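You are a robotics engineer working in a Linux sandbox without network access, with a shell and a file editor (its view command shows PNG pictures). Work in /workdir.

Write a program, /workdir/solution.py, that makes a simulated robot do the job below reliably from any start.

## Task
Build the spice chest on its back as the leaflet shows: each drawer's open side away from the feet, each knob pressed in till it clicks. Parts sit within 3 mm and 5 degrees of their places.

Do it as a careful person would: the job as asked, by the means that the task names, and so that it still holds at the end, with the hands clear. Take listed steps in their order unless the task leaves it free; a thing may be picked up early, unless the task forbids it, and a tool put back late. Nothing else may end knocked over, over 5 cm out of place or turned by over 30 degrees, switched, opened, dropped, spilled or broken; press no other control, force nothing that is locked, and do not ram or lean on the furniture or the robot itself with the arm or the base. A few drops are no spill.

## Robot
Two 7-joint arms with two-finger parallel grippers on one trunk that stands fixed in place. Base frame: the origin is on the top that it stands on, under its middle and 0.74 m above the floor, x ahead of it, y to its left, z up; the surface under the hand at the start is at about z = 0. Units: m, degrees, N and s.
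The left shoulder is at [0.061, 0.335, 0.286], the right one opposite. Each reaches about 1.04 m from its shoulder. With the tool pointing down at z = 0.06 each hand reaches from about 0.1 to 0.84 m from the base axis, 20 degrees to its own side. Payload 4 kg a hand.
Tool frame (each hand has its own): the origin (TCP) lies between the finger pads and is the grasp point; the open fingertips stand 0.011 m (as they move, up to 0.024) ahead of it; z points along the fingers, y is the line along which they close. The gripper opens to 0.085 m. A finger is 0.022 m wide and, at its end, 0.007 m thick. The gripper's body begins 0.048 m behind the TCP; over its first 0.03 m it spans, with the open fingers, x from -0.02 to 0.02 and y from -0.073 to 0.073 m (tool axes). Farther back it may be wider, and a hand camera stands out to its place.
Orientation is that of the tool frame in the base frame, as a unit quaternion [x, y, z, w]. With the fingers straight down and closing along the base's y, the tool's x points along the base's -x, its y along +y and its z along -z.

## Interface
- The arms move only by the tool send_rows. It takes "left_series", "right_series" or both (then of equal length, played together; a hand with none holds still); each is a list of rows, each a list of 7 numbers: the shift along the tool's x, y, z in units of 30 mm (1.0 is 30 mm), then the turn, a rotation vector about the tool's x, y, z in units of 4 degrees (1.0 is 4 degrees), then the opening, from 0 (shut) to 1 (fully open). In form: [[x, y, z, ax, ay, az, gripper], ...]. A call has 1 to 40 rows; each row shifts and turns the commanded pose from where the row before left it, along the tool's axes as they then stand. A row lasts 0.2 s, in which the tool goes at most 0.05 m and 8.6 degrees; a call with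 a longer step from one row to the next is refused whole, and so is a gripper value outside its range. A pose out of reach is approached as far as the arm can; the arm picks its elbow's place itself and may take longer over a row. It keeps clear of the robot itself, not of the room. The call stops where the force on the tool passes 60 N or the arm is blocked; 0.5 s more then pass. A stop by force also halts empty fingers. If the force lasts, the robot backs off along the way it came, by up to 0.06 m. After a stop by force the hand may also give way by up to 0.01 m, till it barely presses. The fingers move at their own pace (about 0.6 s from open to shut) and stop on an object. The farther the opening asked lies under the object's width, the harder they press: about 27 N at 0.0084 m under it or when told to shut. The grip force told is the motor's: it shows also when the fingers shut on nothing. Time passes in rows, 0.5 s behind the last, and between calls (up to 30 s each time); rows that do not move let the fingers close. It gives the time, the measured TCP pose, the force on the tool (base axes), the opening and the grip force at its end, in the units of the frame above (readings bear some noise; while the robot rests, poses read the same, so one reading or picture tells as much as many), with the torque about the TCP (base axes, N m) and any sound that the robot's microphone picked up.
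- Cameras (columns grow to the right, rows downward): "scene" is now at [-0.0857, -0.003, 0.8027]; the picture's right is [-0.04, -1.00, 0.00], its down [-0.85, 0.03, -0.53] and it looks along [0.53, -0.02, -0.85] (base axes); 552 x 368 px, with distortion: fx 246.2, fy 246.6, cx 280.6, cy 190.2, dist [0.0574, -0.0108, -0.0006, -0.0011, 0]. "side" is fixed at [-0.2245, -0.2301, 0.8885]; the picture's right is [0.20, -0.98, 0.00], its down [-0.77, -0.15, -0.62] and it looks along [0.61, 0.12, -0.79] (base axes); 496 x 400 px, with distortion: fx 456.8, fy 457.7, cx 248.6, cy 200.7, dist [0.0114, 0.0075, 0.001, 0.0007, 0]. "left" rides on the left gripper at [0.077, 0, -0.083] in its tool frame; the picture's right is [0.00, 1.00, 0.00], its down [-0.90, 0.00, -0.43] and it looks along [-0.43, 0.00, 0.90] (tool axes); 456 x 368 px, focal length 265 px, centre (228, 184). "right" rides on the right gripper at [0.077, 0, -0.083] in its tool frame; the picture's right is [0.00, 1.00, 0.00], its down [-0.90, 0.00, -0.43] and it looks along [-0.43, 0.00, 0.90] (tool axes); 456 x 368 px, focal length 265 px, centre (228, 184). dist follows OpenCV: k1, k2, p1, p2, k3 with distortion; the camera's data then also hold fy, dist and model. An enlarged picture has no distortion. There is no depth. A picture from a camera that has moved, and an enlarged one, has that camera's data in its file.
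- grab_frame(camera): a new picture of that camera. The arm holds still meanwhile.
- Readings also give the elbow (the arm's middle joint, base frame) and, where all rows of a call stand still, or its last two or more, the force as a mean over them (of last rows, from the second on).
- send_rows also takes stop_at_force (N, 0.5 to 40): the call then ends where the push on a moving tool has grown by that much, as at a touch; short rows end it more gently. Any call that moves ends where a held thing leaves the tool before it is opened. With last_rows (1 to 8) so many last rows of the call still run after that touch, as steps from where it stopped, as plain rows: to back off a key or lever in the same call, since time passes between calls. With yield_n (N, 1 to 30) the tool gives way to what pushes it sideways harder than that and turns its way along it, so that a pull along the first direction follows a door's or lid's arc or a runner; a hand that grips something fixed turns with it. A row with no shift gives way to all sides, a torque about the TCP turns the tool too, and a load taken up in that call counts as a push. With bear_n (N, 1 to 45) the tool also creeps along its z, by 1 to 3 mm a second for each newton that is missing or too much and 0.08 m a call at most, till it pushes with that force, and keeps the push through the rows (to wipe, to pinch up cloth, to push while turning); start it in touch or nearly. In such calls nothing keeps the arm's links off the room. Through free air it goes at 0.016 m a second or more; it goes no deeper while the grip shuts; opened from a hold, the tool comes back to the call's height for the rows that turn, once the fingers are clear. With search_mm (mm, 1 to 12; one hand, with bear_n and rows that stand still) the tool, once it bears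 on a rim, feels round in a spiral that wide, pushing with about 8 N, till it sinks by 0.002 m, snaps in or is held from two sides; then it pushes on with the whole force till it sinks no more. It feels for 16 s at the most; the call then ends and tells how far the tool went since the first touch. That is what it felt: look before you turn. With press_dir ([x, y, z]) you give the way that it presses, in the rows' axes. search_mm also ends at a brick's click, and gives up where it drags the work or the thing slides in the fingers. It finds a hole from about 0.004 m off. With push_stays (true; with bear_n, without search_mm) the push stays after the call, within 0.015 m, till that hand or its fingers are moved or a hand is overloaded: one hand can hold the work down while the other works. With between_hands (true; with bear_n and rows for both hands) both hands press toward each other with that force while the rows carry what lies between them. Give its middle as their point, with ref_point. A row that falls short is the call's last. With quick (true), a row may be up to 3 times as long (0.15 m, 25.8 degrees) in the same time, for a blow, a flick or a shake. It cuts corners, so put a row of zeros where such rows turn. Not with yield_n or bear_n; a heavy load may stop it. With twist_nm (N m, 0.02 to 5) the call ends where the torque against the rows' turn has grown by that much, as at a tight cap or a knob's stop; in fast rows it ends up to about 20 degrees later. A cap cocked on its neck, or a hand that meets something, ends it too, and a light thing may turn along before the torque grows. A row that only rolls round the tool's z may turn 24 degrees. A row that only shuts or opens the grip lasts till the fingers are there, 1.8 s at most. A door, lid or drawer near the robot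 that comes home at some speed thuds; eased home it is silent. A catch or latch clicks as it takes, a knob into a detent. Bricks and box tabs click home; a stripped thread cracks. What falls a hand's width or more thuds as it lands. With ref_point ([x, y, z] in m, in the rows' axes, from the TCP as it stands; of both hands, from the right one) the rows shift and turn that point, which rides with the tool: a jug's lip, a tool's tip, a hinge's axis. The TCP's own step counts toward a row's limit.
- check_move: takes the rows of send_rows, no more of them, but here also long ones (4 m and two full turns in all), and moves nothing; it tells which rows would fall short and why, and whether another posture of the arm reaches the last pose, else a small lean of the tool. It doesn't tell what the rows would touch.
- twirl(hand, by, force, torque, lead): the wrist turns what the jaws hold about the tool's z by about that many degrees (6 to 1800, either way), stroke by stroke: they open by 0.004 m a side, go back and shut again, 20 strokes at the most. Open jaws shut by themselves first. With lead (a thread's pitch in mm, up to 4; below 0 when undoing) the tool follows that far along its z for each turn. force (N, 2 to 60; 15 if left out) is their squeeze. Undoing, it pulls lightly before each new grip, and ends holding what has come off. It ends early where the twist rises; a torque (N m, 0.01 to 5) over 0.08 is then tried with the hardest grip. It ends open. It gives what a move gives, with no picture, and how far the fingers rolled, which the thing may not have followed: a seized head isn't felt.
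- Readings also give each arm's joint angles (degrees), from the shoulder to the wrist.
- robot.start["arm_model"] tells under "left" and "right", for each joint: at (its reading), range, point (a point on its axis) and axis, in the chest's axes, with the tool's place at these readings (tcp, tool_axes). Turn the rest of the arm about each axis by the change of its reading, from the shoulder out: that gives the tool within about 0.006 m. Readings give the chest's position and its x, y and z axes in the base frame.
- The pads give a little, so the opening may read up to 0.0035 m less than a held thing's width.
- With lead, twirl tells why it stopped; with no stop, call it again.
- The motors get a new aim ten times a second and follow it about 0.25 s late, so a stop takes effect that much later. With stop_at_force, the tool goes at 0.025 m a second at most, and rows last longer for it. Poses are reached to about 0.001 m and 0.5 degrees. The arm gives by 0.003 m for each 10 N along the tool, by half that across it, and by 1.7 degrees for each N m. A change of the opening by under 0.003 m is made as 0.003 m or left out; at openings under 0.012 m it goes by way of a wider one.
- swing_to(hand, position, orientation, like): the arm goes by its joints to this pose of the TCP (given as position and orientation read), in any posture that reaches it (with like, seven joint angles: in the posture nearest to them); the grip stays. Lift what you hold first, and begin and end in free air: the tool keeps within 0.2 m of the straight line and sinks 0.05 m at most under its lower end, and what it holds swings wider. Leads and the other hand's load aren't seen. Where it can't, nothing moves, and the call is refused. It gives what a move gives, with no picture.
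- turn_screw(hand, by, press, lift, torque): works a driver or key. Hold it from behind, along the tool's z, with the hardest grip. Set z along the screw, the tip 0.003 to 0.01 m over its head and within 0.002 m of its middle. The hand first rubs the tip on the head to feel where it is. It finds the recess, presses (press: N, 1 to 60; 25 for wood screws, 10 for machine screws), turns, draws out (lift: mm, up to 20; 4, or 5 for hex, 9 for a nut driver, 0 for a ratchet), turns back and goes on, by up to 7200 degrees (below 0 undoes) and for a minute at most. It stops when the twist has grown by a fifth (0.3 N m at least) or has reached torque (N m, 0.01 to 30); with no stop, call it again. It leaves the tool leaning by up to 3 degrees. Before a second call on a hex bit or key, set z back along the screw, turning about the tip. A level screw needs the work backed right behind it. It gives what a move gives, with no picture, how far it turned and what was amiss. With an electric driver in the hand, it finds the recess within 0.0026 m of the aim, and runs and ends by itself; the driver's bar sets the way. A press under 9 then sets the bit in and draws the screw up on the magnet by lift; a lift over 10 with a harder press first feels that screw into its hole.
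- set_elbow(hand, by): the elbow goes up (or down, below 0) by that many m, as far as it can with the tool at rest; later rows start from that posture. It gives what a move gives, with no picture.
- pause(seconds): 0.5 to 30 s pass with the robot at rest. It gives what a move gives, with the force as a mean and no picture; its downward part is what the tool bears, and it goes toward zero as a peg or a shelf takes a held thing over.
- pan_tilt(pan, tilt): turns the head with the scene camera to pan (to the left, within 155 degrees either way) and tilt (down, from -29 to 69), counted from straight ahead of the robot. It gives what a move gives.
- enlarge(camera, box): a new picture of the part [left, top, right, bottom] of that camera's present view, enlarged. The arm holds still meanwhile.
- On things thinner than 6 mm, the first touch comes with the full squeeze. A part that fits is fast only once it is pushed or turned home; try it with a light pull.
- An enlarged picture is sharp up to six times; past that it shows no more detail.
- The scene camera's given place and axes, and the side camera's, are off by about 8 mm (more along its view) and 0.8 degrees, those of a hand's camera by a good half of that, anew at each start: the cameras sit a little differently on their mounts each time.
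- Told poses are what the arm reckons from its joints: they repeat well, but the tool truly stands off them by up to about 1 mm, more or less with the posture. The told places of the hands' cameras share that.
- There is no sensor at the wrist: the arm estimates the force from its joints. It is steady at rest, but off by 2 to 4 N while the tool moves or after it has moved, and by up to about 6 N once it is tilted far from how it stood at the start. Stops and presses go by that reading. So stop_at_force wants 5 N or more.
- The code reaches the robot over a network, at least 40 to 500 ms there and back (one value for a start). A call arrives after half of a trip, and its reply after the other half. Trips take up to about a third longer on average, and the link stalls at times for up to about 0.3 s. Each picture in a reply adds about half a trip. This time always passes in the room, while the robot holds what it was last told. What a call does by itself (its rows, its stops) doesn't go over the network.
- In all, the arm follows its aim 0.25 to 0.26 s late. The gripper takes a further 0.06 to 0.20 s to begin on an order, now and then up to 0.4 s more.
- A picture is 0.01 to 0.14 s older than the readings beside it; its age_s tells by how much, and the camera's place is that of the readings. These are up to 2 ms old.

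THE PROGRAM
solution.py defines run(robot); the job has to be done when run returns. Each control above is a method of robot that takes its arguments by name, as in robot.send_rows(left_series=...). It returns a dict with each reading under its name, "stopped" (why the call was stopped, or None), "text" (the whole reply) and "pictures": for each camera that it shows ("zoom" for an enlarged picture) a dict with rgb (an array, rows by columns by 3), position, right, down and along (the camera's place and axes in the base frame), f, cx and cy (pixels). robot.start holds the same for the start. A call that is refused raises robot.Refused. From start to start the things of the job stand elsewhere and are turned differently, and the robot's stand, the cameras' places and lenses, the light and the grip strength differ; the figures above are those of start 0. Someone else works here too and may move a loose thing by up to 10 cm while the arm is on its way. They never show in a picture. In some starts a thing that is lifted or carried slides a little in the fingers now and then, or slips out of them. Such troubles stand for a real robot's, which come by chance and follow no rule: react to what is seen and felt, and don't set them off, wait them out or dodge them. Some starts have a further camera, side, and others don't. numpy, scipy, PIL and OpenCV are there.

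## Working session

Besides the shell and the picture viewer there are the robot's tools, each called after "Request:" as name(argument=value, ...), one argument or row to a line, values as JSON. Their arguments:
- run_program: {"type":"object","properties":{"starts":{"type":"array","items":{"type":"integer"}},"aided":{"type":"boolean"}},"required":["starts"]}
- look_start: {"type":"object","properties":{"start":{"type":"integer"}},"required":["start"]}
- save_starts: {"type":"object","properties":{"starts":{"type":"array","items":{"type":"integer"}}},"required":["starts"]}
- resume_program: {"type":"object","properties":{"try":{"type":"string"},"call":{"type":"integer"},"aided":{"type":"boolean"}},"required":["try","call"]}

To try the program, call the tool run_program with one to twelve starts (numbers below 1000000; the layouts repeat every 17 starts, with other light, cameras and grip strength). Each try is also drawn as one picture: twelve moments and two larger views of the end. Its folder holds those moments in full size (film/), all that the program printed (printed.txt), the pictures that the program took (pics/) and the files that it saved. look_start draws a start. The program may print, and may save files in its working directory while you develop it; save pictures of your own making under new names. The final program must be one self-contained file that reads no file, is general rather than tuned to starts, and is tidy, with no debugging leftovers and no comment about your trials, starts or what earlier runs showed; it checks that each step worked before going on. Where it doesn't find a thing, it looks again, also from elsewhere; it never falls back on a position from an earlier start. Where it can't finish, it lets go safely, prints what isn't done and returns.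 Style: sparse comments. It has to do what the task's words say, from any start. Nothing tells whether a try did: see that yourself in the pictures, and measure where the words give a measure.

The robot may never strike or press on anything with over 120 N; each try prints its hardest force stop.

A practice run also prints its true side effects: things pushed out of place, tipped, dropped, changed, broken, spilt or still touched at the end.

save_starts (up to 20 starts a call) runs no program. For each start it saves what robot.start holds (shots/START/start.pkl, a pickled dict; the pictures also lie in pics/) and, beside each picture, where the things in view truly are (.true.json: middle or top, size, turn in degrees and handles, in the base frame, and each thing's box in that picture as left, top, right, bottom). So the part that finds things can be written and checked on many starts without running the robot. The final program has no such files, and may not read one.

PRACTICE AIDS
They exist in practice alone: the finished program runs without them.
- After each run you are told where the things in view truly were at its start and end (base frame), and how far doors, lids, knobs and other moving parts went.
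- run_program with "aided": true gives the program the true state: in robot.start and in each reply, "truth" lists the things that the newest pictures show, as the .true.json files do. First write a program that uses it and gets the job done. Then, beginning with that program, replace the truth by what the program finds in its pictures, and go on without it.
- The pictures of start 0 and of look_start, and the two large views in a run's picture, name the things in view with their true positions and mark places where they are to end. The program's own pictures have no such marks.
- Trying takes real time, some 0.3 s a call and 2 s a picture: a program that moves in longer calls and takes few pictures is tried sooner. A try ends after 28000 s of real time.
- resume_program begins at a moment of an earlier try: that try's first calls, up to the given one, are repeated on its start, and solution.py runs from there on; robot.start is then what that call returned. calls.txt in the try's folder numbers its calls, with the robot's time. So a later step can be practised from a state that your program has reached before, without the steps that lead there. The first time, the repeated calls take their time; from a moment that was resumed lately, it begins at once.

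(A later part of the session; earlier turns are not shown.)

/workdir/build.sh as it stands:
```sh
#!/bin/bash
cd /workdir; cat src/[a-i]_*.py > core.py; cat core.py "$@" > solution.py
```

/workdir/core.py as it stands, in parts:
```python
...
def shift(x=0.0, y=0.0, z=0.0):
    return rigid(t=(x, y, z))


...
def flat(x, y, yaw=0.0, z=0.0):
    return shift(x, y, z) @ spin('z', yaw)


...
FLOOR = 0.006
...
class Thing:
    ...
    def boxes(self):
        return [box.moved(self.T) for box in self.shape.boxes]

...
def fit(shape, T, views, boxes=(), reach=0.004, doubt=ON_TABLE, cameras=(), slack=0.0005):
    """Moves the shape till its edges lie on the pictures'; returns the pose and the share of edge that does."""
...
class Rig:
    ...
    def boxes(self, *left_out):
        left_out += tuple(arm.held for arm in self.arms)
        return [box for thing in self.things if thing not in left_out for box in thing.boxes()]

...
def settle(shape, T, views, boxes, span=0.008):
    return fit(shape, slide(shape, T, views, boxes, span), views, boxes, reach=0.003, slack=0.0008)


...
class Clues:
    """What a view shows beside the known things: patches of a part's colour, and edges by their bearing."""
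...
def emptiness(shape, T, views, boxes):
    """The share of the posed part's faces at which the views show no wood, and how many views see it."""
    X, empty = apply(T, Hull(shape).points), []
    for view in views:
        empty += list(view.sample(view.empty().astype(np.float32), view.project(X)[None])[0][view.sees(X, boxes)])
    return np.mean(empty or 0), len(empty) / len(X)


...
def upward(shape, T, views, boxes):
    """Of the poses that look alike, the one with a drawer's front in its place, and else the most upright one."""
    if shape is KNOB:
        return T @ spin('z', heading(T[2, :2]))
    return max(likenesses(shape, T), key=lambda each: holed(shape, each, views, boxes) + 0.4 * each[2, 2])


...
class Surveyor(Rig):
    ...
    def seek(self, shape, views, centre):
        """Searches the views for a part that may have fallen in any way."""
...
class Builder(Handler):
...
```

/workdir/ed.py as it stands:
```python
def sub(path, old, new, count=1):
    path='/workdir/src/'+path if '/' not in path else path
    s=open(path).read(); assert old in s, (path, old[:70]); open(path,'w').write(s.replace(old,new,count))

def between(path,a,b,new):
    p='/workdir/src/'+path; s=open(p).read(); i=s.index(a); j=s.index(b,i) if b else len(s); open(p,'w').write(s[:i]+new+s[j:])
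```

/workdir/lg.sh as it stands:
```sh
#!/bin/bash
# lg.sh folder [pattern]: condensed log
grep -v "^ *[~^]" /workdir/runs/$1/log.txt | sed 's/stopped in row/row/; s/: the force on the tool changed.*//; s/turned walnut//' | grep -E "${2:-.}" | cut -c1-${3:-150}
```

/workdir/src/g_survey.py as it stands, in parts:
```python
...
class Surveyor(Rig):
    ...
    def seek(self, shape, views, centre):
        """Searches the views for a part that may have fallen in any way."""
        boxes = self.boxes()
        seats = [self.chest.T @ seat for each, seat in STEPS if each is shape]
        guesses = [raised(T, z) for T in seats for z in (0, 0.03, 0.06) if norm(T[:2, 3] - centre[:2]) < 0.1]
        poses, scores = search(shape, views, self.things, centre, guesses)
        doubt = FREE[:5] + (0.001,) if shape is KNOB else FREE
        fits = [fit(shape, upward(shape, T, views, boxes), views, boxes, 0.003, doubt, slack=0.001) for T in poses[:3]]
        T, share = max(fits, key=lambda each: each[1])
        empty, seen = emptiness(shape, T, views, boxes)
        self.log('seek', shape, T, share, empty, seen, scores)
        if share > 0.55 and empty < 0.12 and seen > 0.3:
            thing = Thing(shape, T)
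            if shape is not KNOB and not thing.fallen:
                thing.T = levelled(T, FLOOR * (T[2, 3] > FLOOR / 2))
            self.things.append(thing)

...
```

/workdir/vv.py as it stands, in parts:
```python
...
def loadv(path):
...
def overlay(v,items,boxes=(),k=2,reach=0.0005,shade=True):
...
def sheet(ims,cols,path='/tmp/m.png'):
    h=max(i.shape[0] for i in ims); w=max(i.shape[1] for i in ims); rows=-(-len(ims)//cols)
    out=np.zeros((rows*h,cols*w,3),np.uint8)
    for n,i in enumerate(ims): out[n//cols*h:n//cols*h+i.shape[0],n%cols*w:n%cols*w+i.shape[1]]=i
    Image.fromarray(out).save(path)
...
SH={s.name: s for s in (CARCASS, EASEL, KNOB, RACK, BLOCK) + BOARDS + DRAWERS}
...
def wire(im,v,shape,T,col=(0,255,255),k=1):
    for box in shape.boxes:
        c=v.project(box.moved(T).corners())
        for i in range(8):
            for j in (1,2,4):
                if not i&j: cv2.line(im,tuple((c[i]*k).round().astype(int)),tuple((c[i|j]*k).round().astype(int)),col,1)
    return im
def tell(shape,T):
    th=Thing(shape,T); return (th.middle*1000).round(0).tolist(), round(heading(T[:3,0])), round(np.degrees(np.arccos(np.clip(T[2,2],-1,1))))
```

Request:
run_program(
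  starts=[0,3,5,6],
  aided=true,
)

```text
start 0: the program ran to its end; ended at 441 s after 230 calls; force stops 0; side effects: none; picture: runs/020_start0/film.png
truly, at the start (base frame, m): spice chest carcass middle [0.444, 0.035, 0.047], turned 84.0 degrees; single groove shelf middle [0.176, 0.049, 0.046], turned 5.0 degrees; double groove shelf middle [0.172, 0.091, 0.046], turned 5.0 degrees; wide divider middle [0.135, 0.003, 0.046], turned 5.0 degrees; narrow divider middle [0.225, 0.012, 0.046], turned 5.0 degrees; long drawer box middle [0.807, 0.195, 0.04], turned -110.0 degrees; deep drawer box middle [0.681, -0.026, 0.04], turned 61.0 degrees; deep drawer box middle [0.819, -0.051, 0.04], turned 167.0 degrees; shallow drawer box middle [0.641, 0.07, 0.04], turned -178.0 degrees; shallow drawer box middle [0.655, -0.161, 0.04], turned -10.0 degrees; turned walnut knob middle [0.327, -0.124, 0.008], turned -148.0 degrees; turned walnut knob middle [0.136, -0.179, 0.008], turned -98.0 degrees; turned walnut knob middle [0.404, -0.197, 0.008], turned -27.0 degrees; turned walnut knob middle [0.286, -0.066, 0.008], turned -134.0 degrees; turned walnut knob middle [0.222, 0.157, 0.008], turned -122.0 degrees; turned walnut knob middle [0.096, -0.159, 0.008], turned -6.0 degrees
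truly, at the end (base frame, m): spice chest carcass middle [0.444, 0.035, 0.047], turned 84.0 degrees; single groove shelf middle [0.457, 0.034, 0.046], turned 84.0 degrees; double groove shelf middle [0.405, 0.04, 0.046], turned 84.0 degrees; wide divider middle [0.431, 0.037, 0.046], turned -6.0 degrees; narrow divider middle [0.383, 0.042, 0.046], turned -5.0 degrees; long drawer box middle [0.807, 0.195, 0.04], turned -110.0 degrees; deep drawer box middle [0.681, -0.026, 0.04], turned 61.0 degrees; deep drawer box middle [0.819, -0.051, 0.04], turned 167.0 degrees; shallow drawer box middle [0.641, 0.07, 0.04], turned -178.0 degrees; shallow drawer box middle [0.655, -0.161, 0.04], turned -10.0 degrees; turned walnut knob middle [0.327, -0.124, 0.008], turned -148.0 degrees; turned walnut knob middle [0.136, -0.179, 0.008], turned -98.0 degrees; turned walnut knob middle [0.404, -0.197, 0.008], turned -27.0 degrees; turned walnut knob middle [0.286, -0.066, 0.008], turned -134.0 degrees; turned walnut knob middle [0.222, 0.157, 0.008], turned -122.0 degrees; turned walnut knob middle [0.096, -0.159, 0.008], turned -6.0 degrees
clock 441.1 calls 230 pictures 70

start 3: the program ran to its end; ended at 716 s after 305 calls; force stops 0; side effects: none; picture: runs/020_start3/film.png
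truly, at the start (base frame, m): spice chest carcass middle [0.274, 0.23, 0.047], turned -81.0 degrees; single groove shelf middle [0.399, 0.493, 0.046], turned -88.0 degrees; double groove shelf middle [0.441, 0.495, 0.046], turned -88.0 degrees; wide divider middle [0.355, 0.537, 0.046], turned -88.0 degrees; narrow divider middle [0.359, 0.447, 0.046], turned -88.0 degrees; long drawer box middle [0.17, -0.063, 0.04], turned 67.0 degrees; deep drawer box middle [0.47, 0.196, 0.04], turned -33.0 degrees; deep drawer box middle [0.288, -0.186, 0.04], turned 142.0 degrees; shallow drawer box middle [0.366, -0.01, 0.04], turned -45.0 degrees; shallow drawer box middle [0.473, -0.078, 0.04], turned 26.0 degrees; turned walnut knob middle [0.133, 0.541, 0.008], turned 136.0 degrees; turned walnut knob middle [0.184, 0.597, 0.008], turned -83.0 degrees; turned walnut knob middle [0.205, 0.392, 0.008], turned 132.0 degrees; turned walnut knob middle [0.306, 0.627, 0.008], turned 25.0 degrees; turned walnut knob middle [0.457, 0.368, 0.008], turned -27.0 degrees; turned walnut knob middle [0.126, 0.238, 0.008], turned -109.0 degrees
truly, at the end (base frame, m): spice chest carcass middle [0.274, 0.229, 0.047], turned -81.0 degrees; single groove shelf middle [0.261, 0.228, 0.046], turned -81.0 degrees; double groove shelf middle [0.313, 0.236, 0.046], turned 99.0 degrees; wide divider middle [0.286, 0.232, 0.046], turned -172.0 degrees; narrow divider middle [0.334, 0.239, 0.046], turned 8.0 degrees; long drawer box middle [0.17, -0.063, 0.04], turned 67.0 degrees; deep drawer box middle [0.47, 0.196, 0.04], turned -33.0 degrees; deep drawer box middle [0.288, -0.186, 0.04], turned 142.0 degrees; shallow drawer box middle [0.366, -0.01, 0.04], turned -45.0 degrees; shallow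 drawer box middle [0.473, -0.078, 0.04], turned 26.0 degrees; turned walnut knob middle [0.133, 0.541, 0.008], turned 136.0 degrees; turned walnut knob middle [0.184, 0.597, 0.008], turned -83.0 degrees; turned walnut knob middle [0.205, 0.392, 0.008], turned 132.0 degrees; turned walnut knob middle [0.306, 0.627, 0.008], turned 25.0 degrees; turned walnut knob middle [0.457, 0.368, 0.008], turned -27.0 degrees; turned walnut knob middle [0.126, 0.238, 0.008], turned -109.0 degrees
clock 715.5 calls 305 pictures 78

start 5: the program ran to its end; ended at 554 s after 216 calls; force stops 0; side effects: none; picture: runs/020_start5/film.png
truly, at the start (base frame, m): spice chest carcass middle [0.275, 0.141, 0.047], turned 178.0 degrees; single groove shelf middle [0.393, 0.458, 0.046], turned -104.0 degrees; double groove shelf middle [0.434, 0.448, 0.046], turned -104.0 degrees; wide divider middle [0.363, 0.511, 0.046], turned -104.0 degrees; narrow divider middle [0.342, 0.424, 0.046], turned -104.0 degrees; long drawer box middle [0.116, -0.021, 0.04], turned -96.0 degrees; deep drawer box middle [0.367, -0.04, 0.04], turned 152.0 degrees; deep drawer box middle [0.45, -0.191, 0.04], turned 145.0 degrees; shallow drawer box middle [0.244, -0.17, 0.04], turned -93.0 degrees; shallow drawer box middle [0.428, 0.144, 0.04], turned -111.0 degrees; turned walnut knob middle [0.359, 0.625, 0.008], turned 62.0 degrees; turned walnut knob middle [0.1, 0.162, 0.008], turned 140.0 degrees; turned walnut knob middle [0.456, 0.307, 0.008], turned 177.0 degrees; turned walnut knob middle [0.135, 0.55, 0.008], turned 62.0 degrees; turned walnut knob middle [0.226, 0.597, 0.008], turned 114.0 degrees; turned walnut knob middle [0.129, 0.576, 0.008], turned -99.0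 degrees
truly, at the end (base frame, m): spice chest carcass middle [0.275, 0.141, 0.047], turned 178.0 degrees; single groove shelf middle [0.275, 0.154, 0.046], turned 178.0 degrees; double groove shelf middle [0.274, 0.103, 0.046], turned -2.0 degrees; wide divider middle [0.275, 0.128, 0.046], turned -92.0 degrees; narrow divider middle [0.274, 0.081, 0.046], turned -92.0 degrees; long drawer box middle [0.116, -0.021, 0.04], turned -96.0 degrees; deep drawer box middle [0.367, -0.04, 0.04], turned 152.0 degrees; deep drawer box middle [0.45, -0.191, 0.04], turned 145.0 degrees; shallow drawer box middle [0.244, -0.17, 0.04], turned -93.0 degrees; shallow drawer box middle [0.428, 0.144, 0.04], turned -111.0 degrees; turned walnut knob middle [0.359, 0.625, 0.008], turned 62.0 degrees; turned walnut knob middle [0.1, 0.162, 0.008], turned 140.0 degrees; turned walnut knob middle [0.456, 0.307, 0.008], turned 177.0 degrees; turned walnut knob middle [0.135, 0.55, 0.008], turned 62.0 degrees; turned walnut knob middle [0.226, 0.597, 0.008], turned 114.0 degrees; turned walnut knob middle [0.129, 0.576, 0.008], turned -99.0 degrees
clock 554.2 calls 216 pictures 63

start 6: the program ran to its end; ended at 470 s after 210 calls; force stops 0; side effects: none; picture: runs/020_start6/film.png
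truly, at the start (base frame, m): spice chest carcass middle [0.315, -0.019, 0.047], turned 9.0 degrees; single groove shelf middle [0.27, 0.228, 0.046], turned -87.0 degrees; double groove shelf middle [0.312, 0.23, 0.046], turned -87.0 degrees; wide divider middle [0.226, 0.271, 0.046], turned -87.0 degrees; narrow divider middle [0.23, 0.181, 0.046], turned -87.0 degrees; long drawer box middle [0.101, -0.001, 0.04], turned 86.0 degrees; deep drawer box middle [0.285, -0.277, 0.04], turned 51.0 degrees; deep drawer box middle [0.132, -0.158, 0.04], turned -125.0 degrees; shallow drawer box middle [-0.066, -0.137, 0.04], turned 62.0 degrees; shallow drawer box middle [0.468, -0.301, 0.04], turned 8.0 degrees; turned walnut knob middle [0.423, 0.186, 0.008], turned -84.0 degrees; turned walnut knob middle [0.093, 0.203, 0.008], turned -7.0 degrees; turned walnut knob middle [0.135, 0.339, 0.008], turned 38.0 degrees; turned walnut knob middle [0.385, 0.324, 0.008], turned 71.0 degrees; turned walnut knob middle [0.078, 0.144, 0.008], turned -73.0 degrees; turned walnut knob middle [0.368, 0.194, 0.008], turned -147.0 degrees
truly, at the end (base frame, m): spice chest carcass middle [0.315, -0.02, 0.047], turned 9.0 degrees; single groove shelf middle [0.317, -0.034, 0.046], turned 9.0 degrees; double groove shelf middle [0.309, 0.017, 0.046], turned 9.0 degrees; wide divider middle [0.313, -0.008, 0.046], turned 98.0 degrees; narrow divider middle [0.306, 0.039, 0.046], turned 100.0 degrees; long drawer box middle [0.101, -0.001, 0.04], turned 86.0 degrees; deep drawer box middle [0.285, -0.277, 0.04], turned 51.0 degrees; deep drawer box middle [0.132, -0.158, 0.04], turned -125.0 degrees; shallow drawer box middle [-0.066, -0.137, 0.04], turned 62.0 degrees; shallow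 drawer box middle [0.468, -0.301, 0.04], turned 8.0 degrees; turned walnut knob middle [0.423, 0.186, 0.008], turned -84.0 degrees; turned walnut knob middle [0.093, 0.203, 0.008], turned -7.0 degrees; turned walnut knob middle [0.135, 0.339, 0.008], turned 38.0 degrees; turned walnut knob middle [0.385, 0.324, 0.008], turned 71.0 degrees; turned walnut knob middle [0.078, 0.144, 0.008], turned -73.0 degrees; turned walnut knob middle [0.368, 0.194, 0.008], turned -147.0 degrees
clock 470.1 calls 210 pictures 62
```

```bash
cd /workdir; ./lg.sh 020_start3 | grep -v near; ./lg.sh 020_start0 | grep -vE "near|chest|sight|grip"
```

```text
[55 138s] groove 1 0.8242 0.0244
[55 138s] step 0
[55 138s] push [-241.68  176.83   -0.12] 6.1866
[55 138s] plan single groove shelf left 1.0 1.0  
[60 155s] sight 0.9592 [ 1.1   0.42 -0.02  0.01 -0.   -0.08]
[64 162s] grip 0.008 0.008 [-0.09 -0.4   0.12  0.31 -0.12 -0.  ]
[73 187s] chest 0.9619 [274.06 229.39  -0.15] -81.3658
[74 187s] chest 0.9618 [273.81 229.11   0.03] -81.1665
[74 187s] hold 2 0.8159 [-1.01 -0.1  -0.05 -0.27 -0.42  0.05] 0.6754
[77 191s] chest 0.9604 [273.96 229.36  -0.25] -81.3331
[78 191s] chest 0.9362 [273.77 229.02   0.08] -81.1998
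[78 191s] hold 2 0.7931 [-0.27 -0.18 -0.04 -0.15  0.18  0.02] 0.7931
[80 194s] above single groove shelf [  0.93   0.09 126.  ] 0.0 0
[81 198s] down [-0.06 -0.42 70.65] [ 1.5 -1.6 -1.4]
[82 198s] chest 0.9495 [274.04 229.83  -0.26] -81.3489
[83 198s] chest 0.9498 [273.81 229.16   0.03] -81.1988
[83 198s] hold 2 0.822 [-0.16  0.23  0.4   0.05 -0.03 -0.05] 0.822
  call 84 send_rows row 19 (left hand)
[84 205s] down -0.002 [-0.06 -0.02 -0.15] [ 2.  -0.6  0.5]
[87 208s] chest 0.9474 [274.16 229.97  -0.24] -81.344
[88 208s] chest 0.9398 [273.8  228.94   0.18] -81.1945
[88 208s] home 0.7411 [-0.62  0.15  0.08  0.01  0.05  0.01]
[89 208s] done single groove shelf [ 0.93  0.09 40.  ] 0.0 0
[89 208s] step 1
[89 208s] push [-236.39  166.27    0.28] 173.7876
[89 208s] push [ 236.39 -166.27    0.28] 6.2125
[89 208s] plan double groove shelf left 0.0 1.0  
[95 229s] sight 0.6824 [ 0.93 -1.24 -0.01 -0.    0.    0.4 ]
[101 238s] grip 0.008 0.008 [-0.03  0.01  0.17 -0.24 -0.25 -0.07]
  call 102 send_rows row 5 (left hand): the held thing left the tool
[102 239s] TROUBLE a double groove shelf slipped out of the left hand lost [('double groove shelf', ([442.0, 496.0, 127.0], 93, 0))]
[118 262s] review [0.44 0.5  0.13] double groove shelf lost [('double groove shelf', ([442.0, 496.0, 127.0], 93, 0))] ('double groove shelf', [0.402, 
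[118 262s] retrace rack 0.6263 True
[118 262s] retrace wide divider 0.854 True
[118 262s] retrace narrow divider 0.9077 True
[118 262s] seek double groove shelf ([403.0, 491.0, 24.0], 92, 90) 0.8884 0.0 4.7059 [2480.44 2478.83 2470.64 2460.03 2454.96 2452.73]
[118 262s] push [-243.51   88.31   17.87] 175.3906
[118 262s] push [243.51 -88.31  17.87] 89.9336
[118 262s] plan double groove shelf left 5.8432 1.0  meeting
[122 292s] sight 0.8571 [-0.2   0.1  -0.31  0.14  0.05 -0.09]
[125 298s] grip 0.0797 0.08 [-0.34  0.46 -0.24 -0.13  0.   -0.1 ]
[130 313s] hold 1 0.7969 [ 4.   -1.48  0.13 -0.02 -0.13  0.01] 0.6556
[130 313s] plan double groove shelf right 6.0 1.0 stopover 
[133 325s] sight 0.7685 [-0.12  0.74 -1.    0.06  0.49 -0.02]
[136 330s] grip 0.008 0.008 [-0.44  0.14 -0.11  0.08  0.05  0.1 ]
[150 377s] hold 2 0.839 [-0.61  0.64  0.16  0.15 -0.13  0.41] 0.839
  call 152 send_rows row 14 (right hand)
[152 384s] set down [-0.05  0.48 -0.45] [0.7 0.3 2.2]
[154 387s] push [ 343.53 -140.53   -5.96] 38.656
[154 387s] push [-343.53  140.53   -5.96] 141.344
[154 387s] plan double groove shelf right 0.0 1.0  
[160 406s] sight 0.8132 [-0.68 -1.17 -0.    0.    0.   -0.24]
[164 413s] grip 0.008 0.008 [-0.51  0.27 -0.22 -0.1  -0.06  0.01]
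[169 425s] chest 0.9313 [274.06 229.59   0.06] -81.2281
[170 425s] chest 0.9362 [274.59 229.23   0.2 ] -81.3907
[170 425s] hold 2 0.8987 [-1.15 -0.44 -0.05 -0.19  0.43 -0.03] 0.8987
[173 428s] chest 0.9451 [274.18 229.53   0.12] -81.2099
[174 428s] chest 0.9032 [274.58 229.31   0.26] -81.4001
[174 428s] hold 2 0.9183 [ 0.16 -0.18 -0.14 -0.16  0.05  0.08] 0.9183
[177 430s] above double groove shelf [  1.16   0.8  126.  ] 0.0 180
[178 434s] down [-0.28 -0.56 71.81] [0.1 1.  1.1]
[179 434s] chest 0.9095 [273.88 229.54  -0.06] -81.1509
[180 434s] chest 0.8944 [274.66 229.25   0.26] -81.3747
[180 434s] hold 2 0.9477 [ 0.02 -0.12 -0.46  0.    0.06  0.04] 0.9477
[181 440s] down -0.002 [ 0.22 -1.36 -0.39] [-0.6  1.8  4.4]
[185 444s] chest 0.9778 [274.15 229.14   0.12] -81.2735
[186 444s] chest 0.9351 [274.88 229.06   0.28] -81.4432
[186 444s] home 0.7617 [-0.63  0.32 -0.14 -0.02 -0.01  0.02]
[187 444s] done double groove shelf [ 0.17  0.96 40.  ] 0.0 180
[187 444s] step 2
[187 444s] push [114.9  291.68  -0.39] 83.9691
[187 444s] push [-114.9  -291.68   -0.39] 96.0309
[187 444s] plan wide divider left 0.0 1.0  
[194 473s] sight 0.8509 [-2.03 -0.26  0.01 -0.03 -0.03  0.04]
[200 481s] grip 0.008 0.008 [ 0.45  0.39 -0.61 -0.   -0.   -0.02]
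  call 201 send_rows row 7 (left hand): the held thing left the tool
[201 483s] TROUBLE a wide divider slipped out of the left hand lost [('wide divider', ([356.0, 534.0, 161.0], 93, 0))]
[216 505s] review [0.36 0.53 0.16] wide divider lost [('wide divider', ([356.0, 534.0, 161.0], 93, 0))] ('wide divider', [0.355, 0.538, 0.046], -87.0,
[216 505s] retrace rack 0.7193 True
[216 505s] retrace knob block 0.5481 True
[216 505s] retrace narrow divider 0.8648 True
[216 505s] seek wide divider ([355.0, 538.0, 57.0], -87, 0) 0.6602 0.1086 4.6053 [651.54 646.55 643.   642.6  638.96 630.64]
[216 505s] push [114.56 293.21  10.63] 96.1455
[216 505s] push [-114.56 -293.21   10.63] 83.8553
[216 505s] plan wide divider left 4.3811 1.0 stopover 
[219 529s] sight 0.8276 [-0.32 -0.55 -0.32 -0.34 -0.31 -0.3 ]
[222 534s] grip 0.008 0.008 [-0.47 -0.52  0.28 -0.15 -0.01  0.01]
[231 560s] hold 2 0.7065 [  0.21   0.14 -11.9    0.06   0.71   0.11] 0.4662
[233 567s] set down [ 0.26 -0.03 -1.77] [ 1.7  0.2 -0.1]
[235 570s] push [175.76  68.07  -6.09] 171.2735
[235 570s] push [-175.76  -68.07   -6.09] 8.7265
[235 570s] plan wide divider left 0.0 1.0  
[241 588s] sight 0.9618 [-1.2   0.21 -0.03 -0.01 -0.01  0.05]
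[244 593s] grip 0.008 0.008 [-0.31  0.08  0.35  0.11 -0.11 -0.07]
[250 610s] chest 0.9761 [274.47 229.44  -0.07] -81.3932
[251 610s] chest 0.9561 [273.62 228.82   0.04] -81.2703
[251 610s] hold 2 0.7416 [-0.12  0.09 -0.39  0.06  0.47  0.17] 0.7416
[254 613s] chest 1.0 [274.48 229.44  -0.21] -81.357
[255 613s] chest 0.9534 [273.71 229.07   0.  ] -81.2569
[255 613s] hold 2 0.8015 [ 0.03  0.03  0.1   0.07 -0.17  0.56] 0.8015
[259 618s] above wide divider [ -0.55   0.06 126.  ] -1.0 0
[260 622s] down [-0.19  0.29 71.54] [ 1.9  1.  -1.8]
[261 622s] chest 1.0 [274.62 229.4   -0.15] -81.369
[262 622s] chest 0.9678 [273.66 229.01   0.02] -81.2655
[262 622s] hold 2 0.7108 [-1.07  0.52  0.18 -0.01  0.47  0.54] 0.7108
[263 628s] down -0.002 [ 0.01  0.29 -0.16] [0.1 0.8 5.9]
[267 632s] chest 1.0 [274.44 229.42  -0.33] -81.3812
[268 632s] chest 0.971 [273.61 229.02   0.06] -81.2759
[268 632s] home 0.7846 [ 0.21 -0.25 -0.26  0.02 -0.04 -0.1 ]
[269 632s] done wide divider [ 0.28 -1.09 40.  ] -1.0 0
[269 632s] step 3
[269 632s] push [ 55.95 202.3    0.  ] 84.0402
[269 632s] push [ -55.95 -202.3     0.  ] 95.9598
[269 632s] plan narrow divider left 0.0 1.0  
[274 649s] sight 0.8667 [-2.29 -0.47  0.01 -0.   -0.04 -0.23]
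[277 654s] grip 0.008 0.008 [-0.13 -0.27 -0.14  0.   -0.16  0.32]
[284 675s] chest 0.907 [274.64 229.57  -0.21] -81.3925
[285 675s] chest 0.9653 [273.96 228.48   0.1 ] -81.2658
[285 675s] hold 2 0.8084 [ 1.    0.11 -0.36  0.04  0.4   0.29] 0.8084
[288 678s] chest 0.9614 [274.32 229.57  -0.24] -81.4699
[289 678s] chest 0.955 [273.97 228.68   0.03] -81.2754
[289 678s] hold 2 0.7328 [ 0.44 -0.24  0.11 -0.    0.    0.17] 0.7328
[291 681s] above narrow divider [ -0.13  -0.49 126.  ] -1.0 0
[292 685s] down [-0.07  0.11 71.01] [2.2 0.1 0.2]
[293 685s] chest 0.955 [274.4  229.56  -0.15] -81.4239
[294 685s] chest 0.9459 [273.94 228.52   0.09] -81.2607
[294 685s] hold 2 0.7229 [-0.41 -0.14  0.32  0.03 -0.01 -0.06] 0.7229
[295 691s] down -0.002 [ 0.23  0.01 -0.19] [0.7 0.7 3. ]
[298 694s] chest 0.9556 [274.55 229.44  -0.33] -81.4331
[299 694s] chest 0.9471 [273.95 228.48   0.12] -81.2728
[299 694s] home 0.6914 [-0.17 -0.02 -0.25  0.    0.07 -0.1 ]
[300 694s] done narrow divider [-0.13 -0.49 40.  ] -1.0 0
calibration [array([-2.84, -1.35,  6.07,  0.4 , -0.2 , -0.15]), array([-0.79, -0.32, -3.81,  0.23,  0.01, -0.08]), array([ 0.24, -2.14,  5.75, -0.2 , 
[59 143s] groove 1 0.9341 0.3907
[61 151s] groove -1 0.9286 0.0111
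[61 151s] step 0
[61 151s] push [-13.58 281.55  -0.07] 78.5882
[61 151s] plan single groove shelf left 0.0 1.0  
[79 191s] hold 2 0.7026 [ 0.75 -0.05  0.09  0.24 -0.13  0.15] 0.7026
[83 194s] hold 2 0.825 [-4.04 -0.68  0.52 -0.48  0.07 -0.02] 0.6931
[85 196s] above single groove shelf [  0.36   0.37 126.  ] 0.0 0
[86 200s] down [-0.42  0.12 70.81] [ 1.4  0.2 -0.9]
[88 200s] hold 2 0.8481 [ 0.23 -0.42  0.2  -0.25  0.1  -0.03] 0.8481
[89 206s] down -0.002 [ 0.08 -0.18 -0.09] [0.5 0.4 3.9]
[93 208s] home 0.8462 [-0.67 -0.84 -0.2  -0.2   0.01 -0.24]
[94 208s] done single groove shelf [ 0.47 -0.63 40.  ] 0.0 0
[94 208s] step 1
[94 208s] push [ 26.71 238.49  -0.36] 78.5559
[94 208s] push [ -26.71 -238.49   -0.36] 101.4441
[94 208s] plan double groove shelf left 0.0 1.0  
[113 259s] hold 2 0.8322 [-0.8  -0.84 -0.01 -0.19  0.07  0.07] 0.8322
[117 263s] hold 2 0.9143 [ 0.06 -0.04 -0.23 -0.14  0.32 -0.13] 0.9143
[119 264s] above double groove shelf [ -0.1   0.7 126. ] 0.0 0
[120 268s] down [ 0.04 -0.37 71.04] [ 1.7 -0.7 -2.1]
[122 268s] hold 2 0.8576 [ 0.6  -0.01 -0.32  0.1  -0.17  0.12] 0.8576
[123 273s] down -0.002 [ 0.34  0.43 -0.06] [ 1.5 -0.3 -0.4]
[127 276s] home 0.875 [-0.   -0.14 -0.43  0.02  0.05 -0.2 ]
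[128 276s] done double groove shelf [ 1.   -0.19 40.  ] 0.0 0
[128 276s] step 2
[128 276s] push [290.75  63.62  -0.52] 168.2769
[128 276s] push [-290.75  -63.62   -0.52] 11.7231
[128 276s] plan wide divider left 0.0 1.0  
[145 321s] hold 2 0.7778 [-0.42  0.71  0.41  0.04  0.16 -0.07] 0.7778
[149 324s] hold 2 0.7795 [ 0.11  0.32 -0.25  0.08  0.   -0.35] 0.7795
[152 328s] above wide divider [  0.56  -0.26 126.  ] 0.0 0
  call 153 send_rows row 14 (left hand)
[153 331s] down [ 1.14  0.11 75.77] [ 2.3 -0.7  0.1]
[157 333s] hold 2 0.7413 [-0.06  0.16 -0.13  0.08 -0.02 -0.05] 0.7413
[161 336s] hold 2 0.8411 [ 0.15 -0.06  0.14 -0.04 -0.04 -0.16] 0.8411
[163 339s] above wide divider [ -0.43  -0.36 126.  ] 1.0 0
  call 164 send_rows row 15 (left hand)
[164 342s] down [ 0.66 -0.44 76.03] [1.3 0.4 1.6]
[168 344s] hold 2 0.8069 [ 0.47 -0.13  0.14  0.02 -0.09  0.07] 0.8069
[172 347s] hold 2 0.8054 [-0.17 -0.1   0.07 -0.03  0.09 -0.09] 0.8054
[174 350s] above wide divider [  0.56  -0.26 126.  ] 1.0 0
  call 175 send_rows row 16 (left hand)
[175 354s] down [ 0.42 -0.2  75.73] [1.8 0.7 0.9]
[179 355s] hold 2 0.7854 [-0.14  0.19 -0.01  0.    0.04  0.06] 0.7854
[183 358s] hold 2 0.8101 [-0.1  -0.1   0.08 -0.04 -0.03  0.03] 0.8101
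[185 361s] above wide divider [ -1.53   0.53 126.  ] 1.0 0
[186 364s] down [ 0.6  -0.56 70.74] [ 1.4 -0.7  0.5]
[188 364s] hold 2 0.7782 [-0.08  0.19 -0.72  0.07 -0.06 -0.03] 0.7782
[189 370s] down -0.002 [ 0.5  -0.46 -0.06] [0.5 0.6 4.2]
[193 373s] home 0.8571 [-0.   -0.01 -0.69 -0.   -0.22  0.07]
[194 373s] done wide divider [-0.43 -0.36 40.  ] 1.0 0
[194 373s] step 3
[194 373s] push [154.96  45.79  -0.25] 169.2115
[194 373s] push [-154.96  -45.79   -0.25] 10.7885
[194 373s] plan narrow divider left 0.0 1.0  
[210 403s] hold 2 0.8636 [ 0.63  0.77 -0.26 -0.06 -0.19 -0.35] 0.8636
[214 406s] hold 2 0.8435 [-0.14 -0.15  0.23  0.07  0.1  -0.29] 0.8435
[216 408s] above narrow divider [  0.4  -0.3 126. ] 1.0 0
[217 412s] down [-0.02  0.17 70.47] [ 0.9 -0.7  0.4]
[219 412s] hold 2 0.8286 [-0.09  0.71  0.16  0.09  0.03 -0.04] 0.8286
[220 417s] down -0.002 [ 0.08  0.37 -0.23] [1.4 0.3 1.4]
[224 420s] home 0.881 [-0.    0.51 -0.67 -0.02 -0.25  0.07]
[225 420s] done narrow divider [-0.7   0.59 40.  ] 1.0 0
calibration [array([-3.04, -0.23, -0.61, -0.26,  0.11,  0.01]), array([ 1.  , -0.58, -3.11,  0.04, -0.09, -0.25]), array([-0.51,  0.91,  8.67, -0.75, 
```

```bash
cd /workdir; for s in 5 6; do ./lg.sh 020_start$s | grep -vE "near|chest|sight|grip|push|call|step|calib" | cut -d']' -f2- | cut -c1-110; done; cat > t_seek.py <<'E'
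from vv import *
np.set_printoptions(suppress=True,precision=1,linewidth=200)
def world(folder,k):
    d,cams,views=loadv('runs/'+folder); n,(centre,name),st=d['reviews'][k]
    s=Builder.__new__(Builder); s.things=[]; s.lost=[]; s.arms=[]
    for nm,dd in st['things']:
        t=Thing(SH[nm],dd['T']); t.__dict__.update(dd); s.things.append(t)
    s.easel,s.chest=s.things[:2]; vs=[v for v in views if v.tag<=n][-5:]
    s.log=lambda w,*a: print(w,*([a[0].name,tell(a[0],a[1]),*np.round(a[2:5],2),a[5]] if w=='seek' else a))
    return s,vs,centre,SH[name]
if __name__=='__main__':
    s,vs,centre,shape=world(sys.argv[1],int(sys.argv[2])); n=len(s.things)
    for rep in range(3):
        del s.things[n:]; t0=time.time(); s.seek(shape,vs,centre)
    print(time.time()-t0)
    T=s.things[-1].T; th=s.things[:n]
    ims=[wire(v.rgb.copy(),v,shape,T) for v in vs[:4]]
    for v in vs[:4]:
        cl=Clues(v,shape.colour,th); ims.append(np.dstack([(cl.patches>0)*200,(cl.distances.min(0)==0)*255,(cl.patches<0)*90]).astype(np.uint8))
    sheet(ims,4)
E
OPENBLAS_NUM_THREADS=1 python3 t_seek.py 020_start3 1
```

```text
 groove 1 0.7582 0.0146
 plan single groove shelf left 0.0 1.0  
 hold 2 0.7634 [ 0.5  -0.47 -0.12 -0.31 -0.17  0.05] 0.7634
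 hold 2 0.8025 [-0.33 -0.32  0.09 -0.01  0.18 -0.04] 0.8025
 above single groove shelf [  0.45   0.41 126.  ] 0.0 1
 down [-0.5   0.32 71.46] [ 1.1 -0.7  0.4]
 hold 2 0.8774 [-0.14 -0.12 -0.37 -0.01  0.04 -0.18] 0.8774
 down -0.002 [ 0.3  -0.58 -0.54] [-0.1  0.4  4.9]
 home 0.8299 [-0.76  0.1  -0.19 -0.08 -0.02 -0.04]
 done single groove shelf [-0.55  0.37 40.  ] 0.0 0
 plan double groove shelf left 0.0 1.0  
 TROUBLE a double groove shelf is not where it was lost [('double groove shelf', ([433.0, 449.0, 46.0], 77, 0)
 review [0.43 0.45 0.05] double groove shelf lost [('double groove shelf', ([433.0, 449.0, 46.0], 77, 0))] ('d
 retrace rack 0.5242 True
 retrace wide divider 0.8356 True
 retrace narrow divider 0.7569 True
 seek double groove shelf ([432.0, 449.0, 47.0], 76, 0) 0.8014 0.0042 3.5294 [1593.78 1577.12 1563.88 1561.6  
 plan double groove shelf left 0.0 1.0  
 hold 2 0.7853 [  2.55  -0.55 -10.03  -0.27   0.55  -0.17] 0.3333
 hold 2 0.7885 [ 0.18 -0.41  0.05 -0.04 -0.22 -0.18] 0.7885
 above double groove shelf [ -0.4    1.51 127.  ] 1.0 0
 down [-0.26 -0.9  71.55] [ 0.2 -2.4 -0.4]
 hold 2 0.7621 [ 0.41 -0.66  0.4  -0.38  0.15 -0.13] 0.7621
 down -0.002 [-0.36 -0.2  -0.55] [-0.2 -1.   5.6]
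 home 0.9498 [ 0.   -0.28 -0.2  -0.01  0.24 -0.17]
 done double groove shelf [-0.36  0.51 40.  ] 0.0 0
 plan wide divider left 0.0 1.0  
 hold 2 0.7644 [ 0.48  0.75 -0.52  0.07 -0.21 -0.06] 0.7644
 hold 2 0.8255 [-0.06 -0.    0.29  0.14  0.03 -0.36] 0.8255
 above wide divider [ -0.43   0.55 126.  ] 1.0 1
 down [-0.33 -0.45 70.79] [ 0.9 -0.4  0.4]
 hold 2 0.8333 [ 0.37 -0.24  0.6   0.12 -0.22 -0.18] 0.8333
 down -0.002 [ 0.37 -0.75 -0.11] [ 1.1 -1.6  2.9]
 home 0.7959 [-0.87 -0.17 -0.14  0.01  0.22  0.12]
 done wide divider [-0.39 -0.45 40.  ] 1.0 0
 plan narrow divider left 0.0 1.0  
 hold 2 0.7547 [0.33 0.98 0.25 0.06 0.23 0.01] 0.7547
 hold 2 0.8066 [-0.29 -0.    0.19  0.06  0.09 -0.27] 0.8066
 above narrow divider [  0.7   -1.09 125.  ] 0.0 0
 down [ 0.18  0.24 71.24] [ 0.5 -1.5  0.1]
 hold 2 0.8162 [ 0.28 -0.19  0.17  0.07  0.03 -0.12] 0.8162
 down -0.002 [0.48 0.64 0.14] [ 0.2 -4.   4.9]
 home 0.8211 [-0.38 -0.46  0.05  0.02  0.56 -0.01]
 done narrow divider [ 0.7  -1.09 40.  ] 0.0 0
 groove 1 0.8736 0.0199
 plan single groove shelf left 0.0 1.0  
 hold 2 0.7633 [-1.46 -0.54 -3.83  0.23  0.29 -0.22] 0.4967
 hold 2 0.8567 [-0.32  0.65 -0.06  0.13 -0.19  0.04] 0.8567
 above single groove shelf [ -0.21  -0.74 127.  ] 0.0 0
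 down [-0.52 -0.12 71.23] [-0.5  0.3  1.7]
 hold 2 0.8154 [-0.17 -0.33 -0.15  0.   -0.04  0.03] 0.8154
 down -0.002 [-0.22 -0.02 -0.67] [ 0.  -0.1  1.3]
 home 0.8304 [ 0.79  0.03 -0.42 -0.01  0.23  0.21]
 done single groove shelf [-0.21 -0.74 40.  ] 0.0 0
 plan double groove shelf left 0.0 1.0  
 hold 2 0.8444 [ 1.62  0.17 -5.24 -0.32  0.07 -0.3 ] 0.5635
 hold 2 0.8179 [-0.14 -0.36  0.58 -0.05  0.01  0.11] 0.8179
 above double groove shelf [  0.14   1.02 126.  ] 1.0 0
 down [-0.05 -0.36 72.31] [0.7 2.1 1. ]
 hold 2 0.8788 [ 0.39 -0.32 -0.76 -0.38 -0.1  -0.12] 0.8788
 down -0.002 [-0.45 -1.06 -0.09] [-1.7  4.4  6.1]
 home 0.8009 [ 0.    0.19 -0.4  -0.   -0.07 -0.07]
 done double groove shelf [ 0.14  1.02 40.  ] 0.0 0
 plan wide divider right 0.0 1.0  
 hold 2 0.8067 [0.49 0.11 0.52 0.03 0.   0.07] 0.8067
 hold 2 0.8421 [-0.51 -0.07  0.15 -0.02  0.12  0.1 ] 0.8421
 above wide divider [  0.28  -1.09 126.  ] 0.0 0
 down [-0.49  0.63 71.04] [ 1.3 -1.2  1.4]
 hold 2 0.84 [ 0.01 -0.08  0.03  0.02 -0.05  0.06] 0.84
 down -0.002 [-0.49  0.33 -0.16] [-0.2 -1.9  4.1]
 home 0.8438 [-0.28 -0.47 -0.2   0.02  0.26 -0.17]
 done wide divider [ 0.43 -0.1  40.  ] 0.0 0
 plan narrow divider right 0.0 1.0  
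 hold 2 0.9064 [ 0.58 -0.34  0.25 -0.02 -0.44 -0.04] 0.9064
 hold 2 0.92 [-0.09  0.03 -0.13 -0.04  0.15 -0.13] 0.92
 above narrow divider [  1.02   0.34 126.  ] 0.0 0
 down [ 0.12  0.37 76.7 ] [ 0.8 -1.1  0.4]
 hold 2 0.8898 [ 0.23 -0.06  0.03  0.04 -0.08 -0.26] 0.8898
 hold 2 0.8936 [-0.21 -0.04  0.01 -0.01  0.19 -0.08] 0.8936
 above narrow divider [  0.03   0.5  126.  ] 1.0 0
 down [-0.15  0.18 71.32] [-0.1  0.1  1.2]
 hold 2 0.8488 [-0.13 -0.05 -0.11  0.01  0.16 -0.02] 0.8488
 down -0.002 [ 0.25 -0.02 -0.48] [-0.3 -0.3  2.5]
 home 0.9701 [ 0.09  0.46 -0.19 -0.02  0.36  0.1 ]
 done narrow divider [ 1.02  0.34 40.  ] 1.0 0
seek wide divider ([355.0, 538.0, 57.0], 93, 0) 0.66 0.11 4.61 [657.8 651.5 650.5 649.2 646.1 632.5]
seek wide divider ([356.0, 538.0, 57.0], 93, 0) 0.66 0.11 4.61 [663.6 659.8 657.2 654.9 653.6 651.2]
seek wide divider ([355.0, 538.0, 57.0], 93, 0) 0.66 0.11 4.61 [682.8 658.6 652.3 643.7 642.5 634.6]
7.028209686279297
```

View /tmp/m.png

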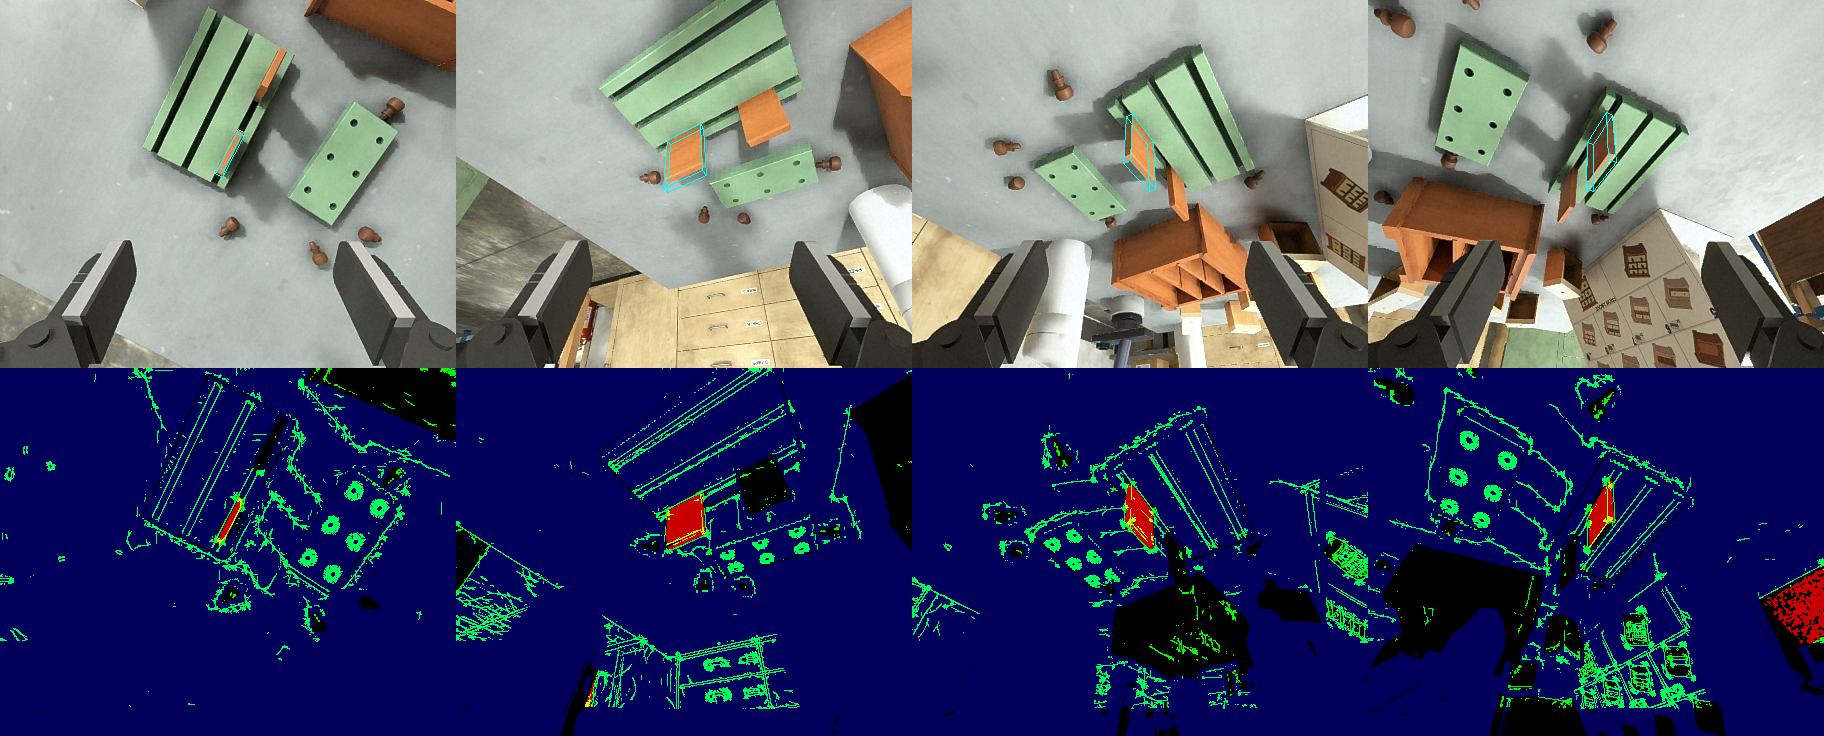

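```bash
cd /workdir; python3 - <<'E'
from ed import *
sub('g_survey.py','''        fits = [fit(shape, upward(shape, T, views, boxes), views, boxes, 0.003, doubt, slack=0.001) for T in poses[:3]]
        T, share = max(fits, key=lambda each: each[1])
''','''        polish = lambda starts: max((fit(shape, T, views, boxes, 0.003, doubt, slack=0.001) for T in starts),
                                    key=lambda each: each[1] - emptiness(shape, each[0], views, boxes)[0])
        T, _ = polish([upward(shape, T, views, boxes) for T in poses[:3]])
        T, share = polish([T] + [T @ shift(*axis * step) for axis in np.eye(3)[::2] for step in (-0.014, -0.007, 0.007, 0.014)])
''')
E
./build.sh tail_dev.py; export OPENBLAS_NUM_THREADS=1;  python3 t_seek.py 020_start3 1; ./lg.sh 020_start5 "sight"; cat > t_b.py <<'E'
from t_seek import *
s,vs,centre,shape=world('020_start5',0); d,cams,views=loadv('runs/020_start5'); n=d['reviews'][0][0]
v=[v for v in views if v.tag<n][-6]; print(v.tag)
T=flat(.434,.448,76,FLOOR); T2,sh=settle(shape,T,[v],s.boxes(),0.006); print(tell(shape,T2),sh)
sheet([overlay(v,[(shape,T2)],s.boxes(),reach=0.001)],1)
E
python3 t_b.py
```

```text
seek wide divider ([355.0, 538.0, 45.0], 93, 0) 0.87 0.0 3.55 [657.8 651.5 650.5 649.2 646.1 632.5]
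seek wide divider ([355.0, 538.0, 45.0], 93, 0) 0.87 0.0 3.55 [663.6 659.8 657.2 654.9 653.6 651.2]
seek wide divider ([355.0, 538.0, 45.0], 93, 0) 0.87 0.0 3.55 [682.8 658.6 652.3 643.7 642.5 634.6]
8.079155206680298
[57 169s] sight 0.9877 [-0.82  0.13 -0.1   0.    0.01 -0.01]
[91 245s] sight 0.5488 [-0.78 -1.13 -0.01  0.    0.    0.73]
[111 309s] sight 0.7152 [-2.89 -1.35  0.02  0.   -0.    0.64]
[147 388s] sight 0.9174 [-0.01  0.03 -0.02 -0.   -0.01  0.27]
[184 471s] sight 0.9672 [-0.62  0.35 -0.01 -0.01 -0.    0.32]
85
([433.0, 449.0, 46.0], 76, 0) 0.9019607843137255
```

View /tmp/m.png

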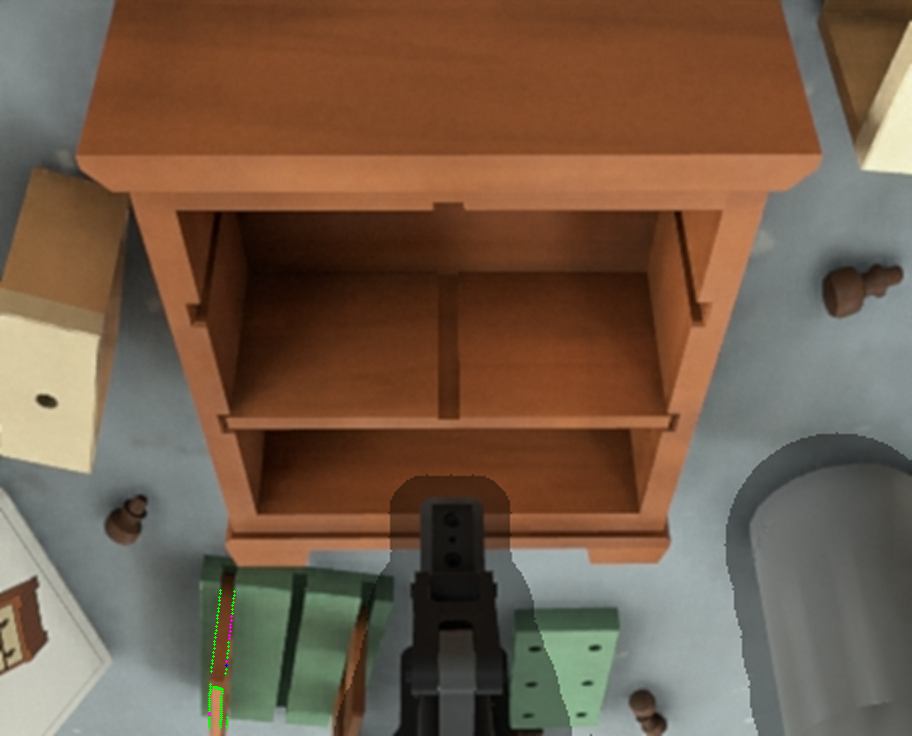

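```bash
cd /workdir; cat > t_b.py <<'E'
from t_seek import *
s,vs,centre,shape=world('020_start5',0); d,cams,views=loadv('runs/020_start5'); ims=[]
for tag in (91,111):
    v=[v for v in views if v.tag==tag][0]
    T=flat(.433,.449,77,FLOOR); T2,sh=settle(shape,T,[v],s.boxes(),0.006); print(tell(shape,T2),sh)
    ims+=[overlay(v,[(shape,T2)],s.boxes(),reach=0.001)]
sheet(ims,2)
E
python3 t_b.py
```

```text
([433.0, 448.0, 46.0], 77, 0) 0.5487804878048781
([432.0, 446.0, 46.0], 77, 0) 0.6727272727272727
```

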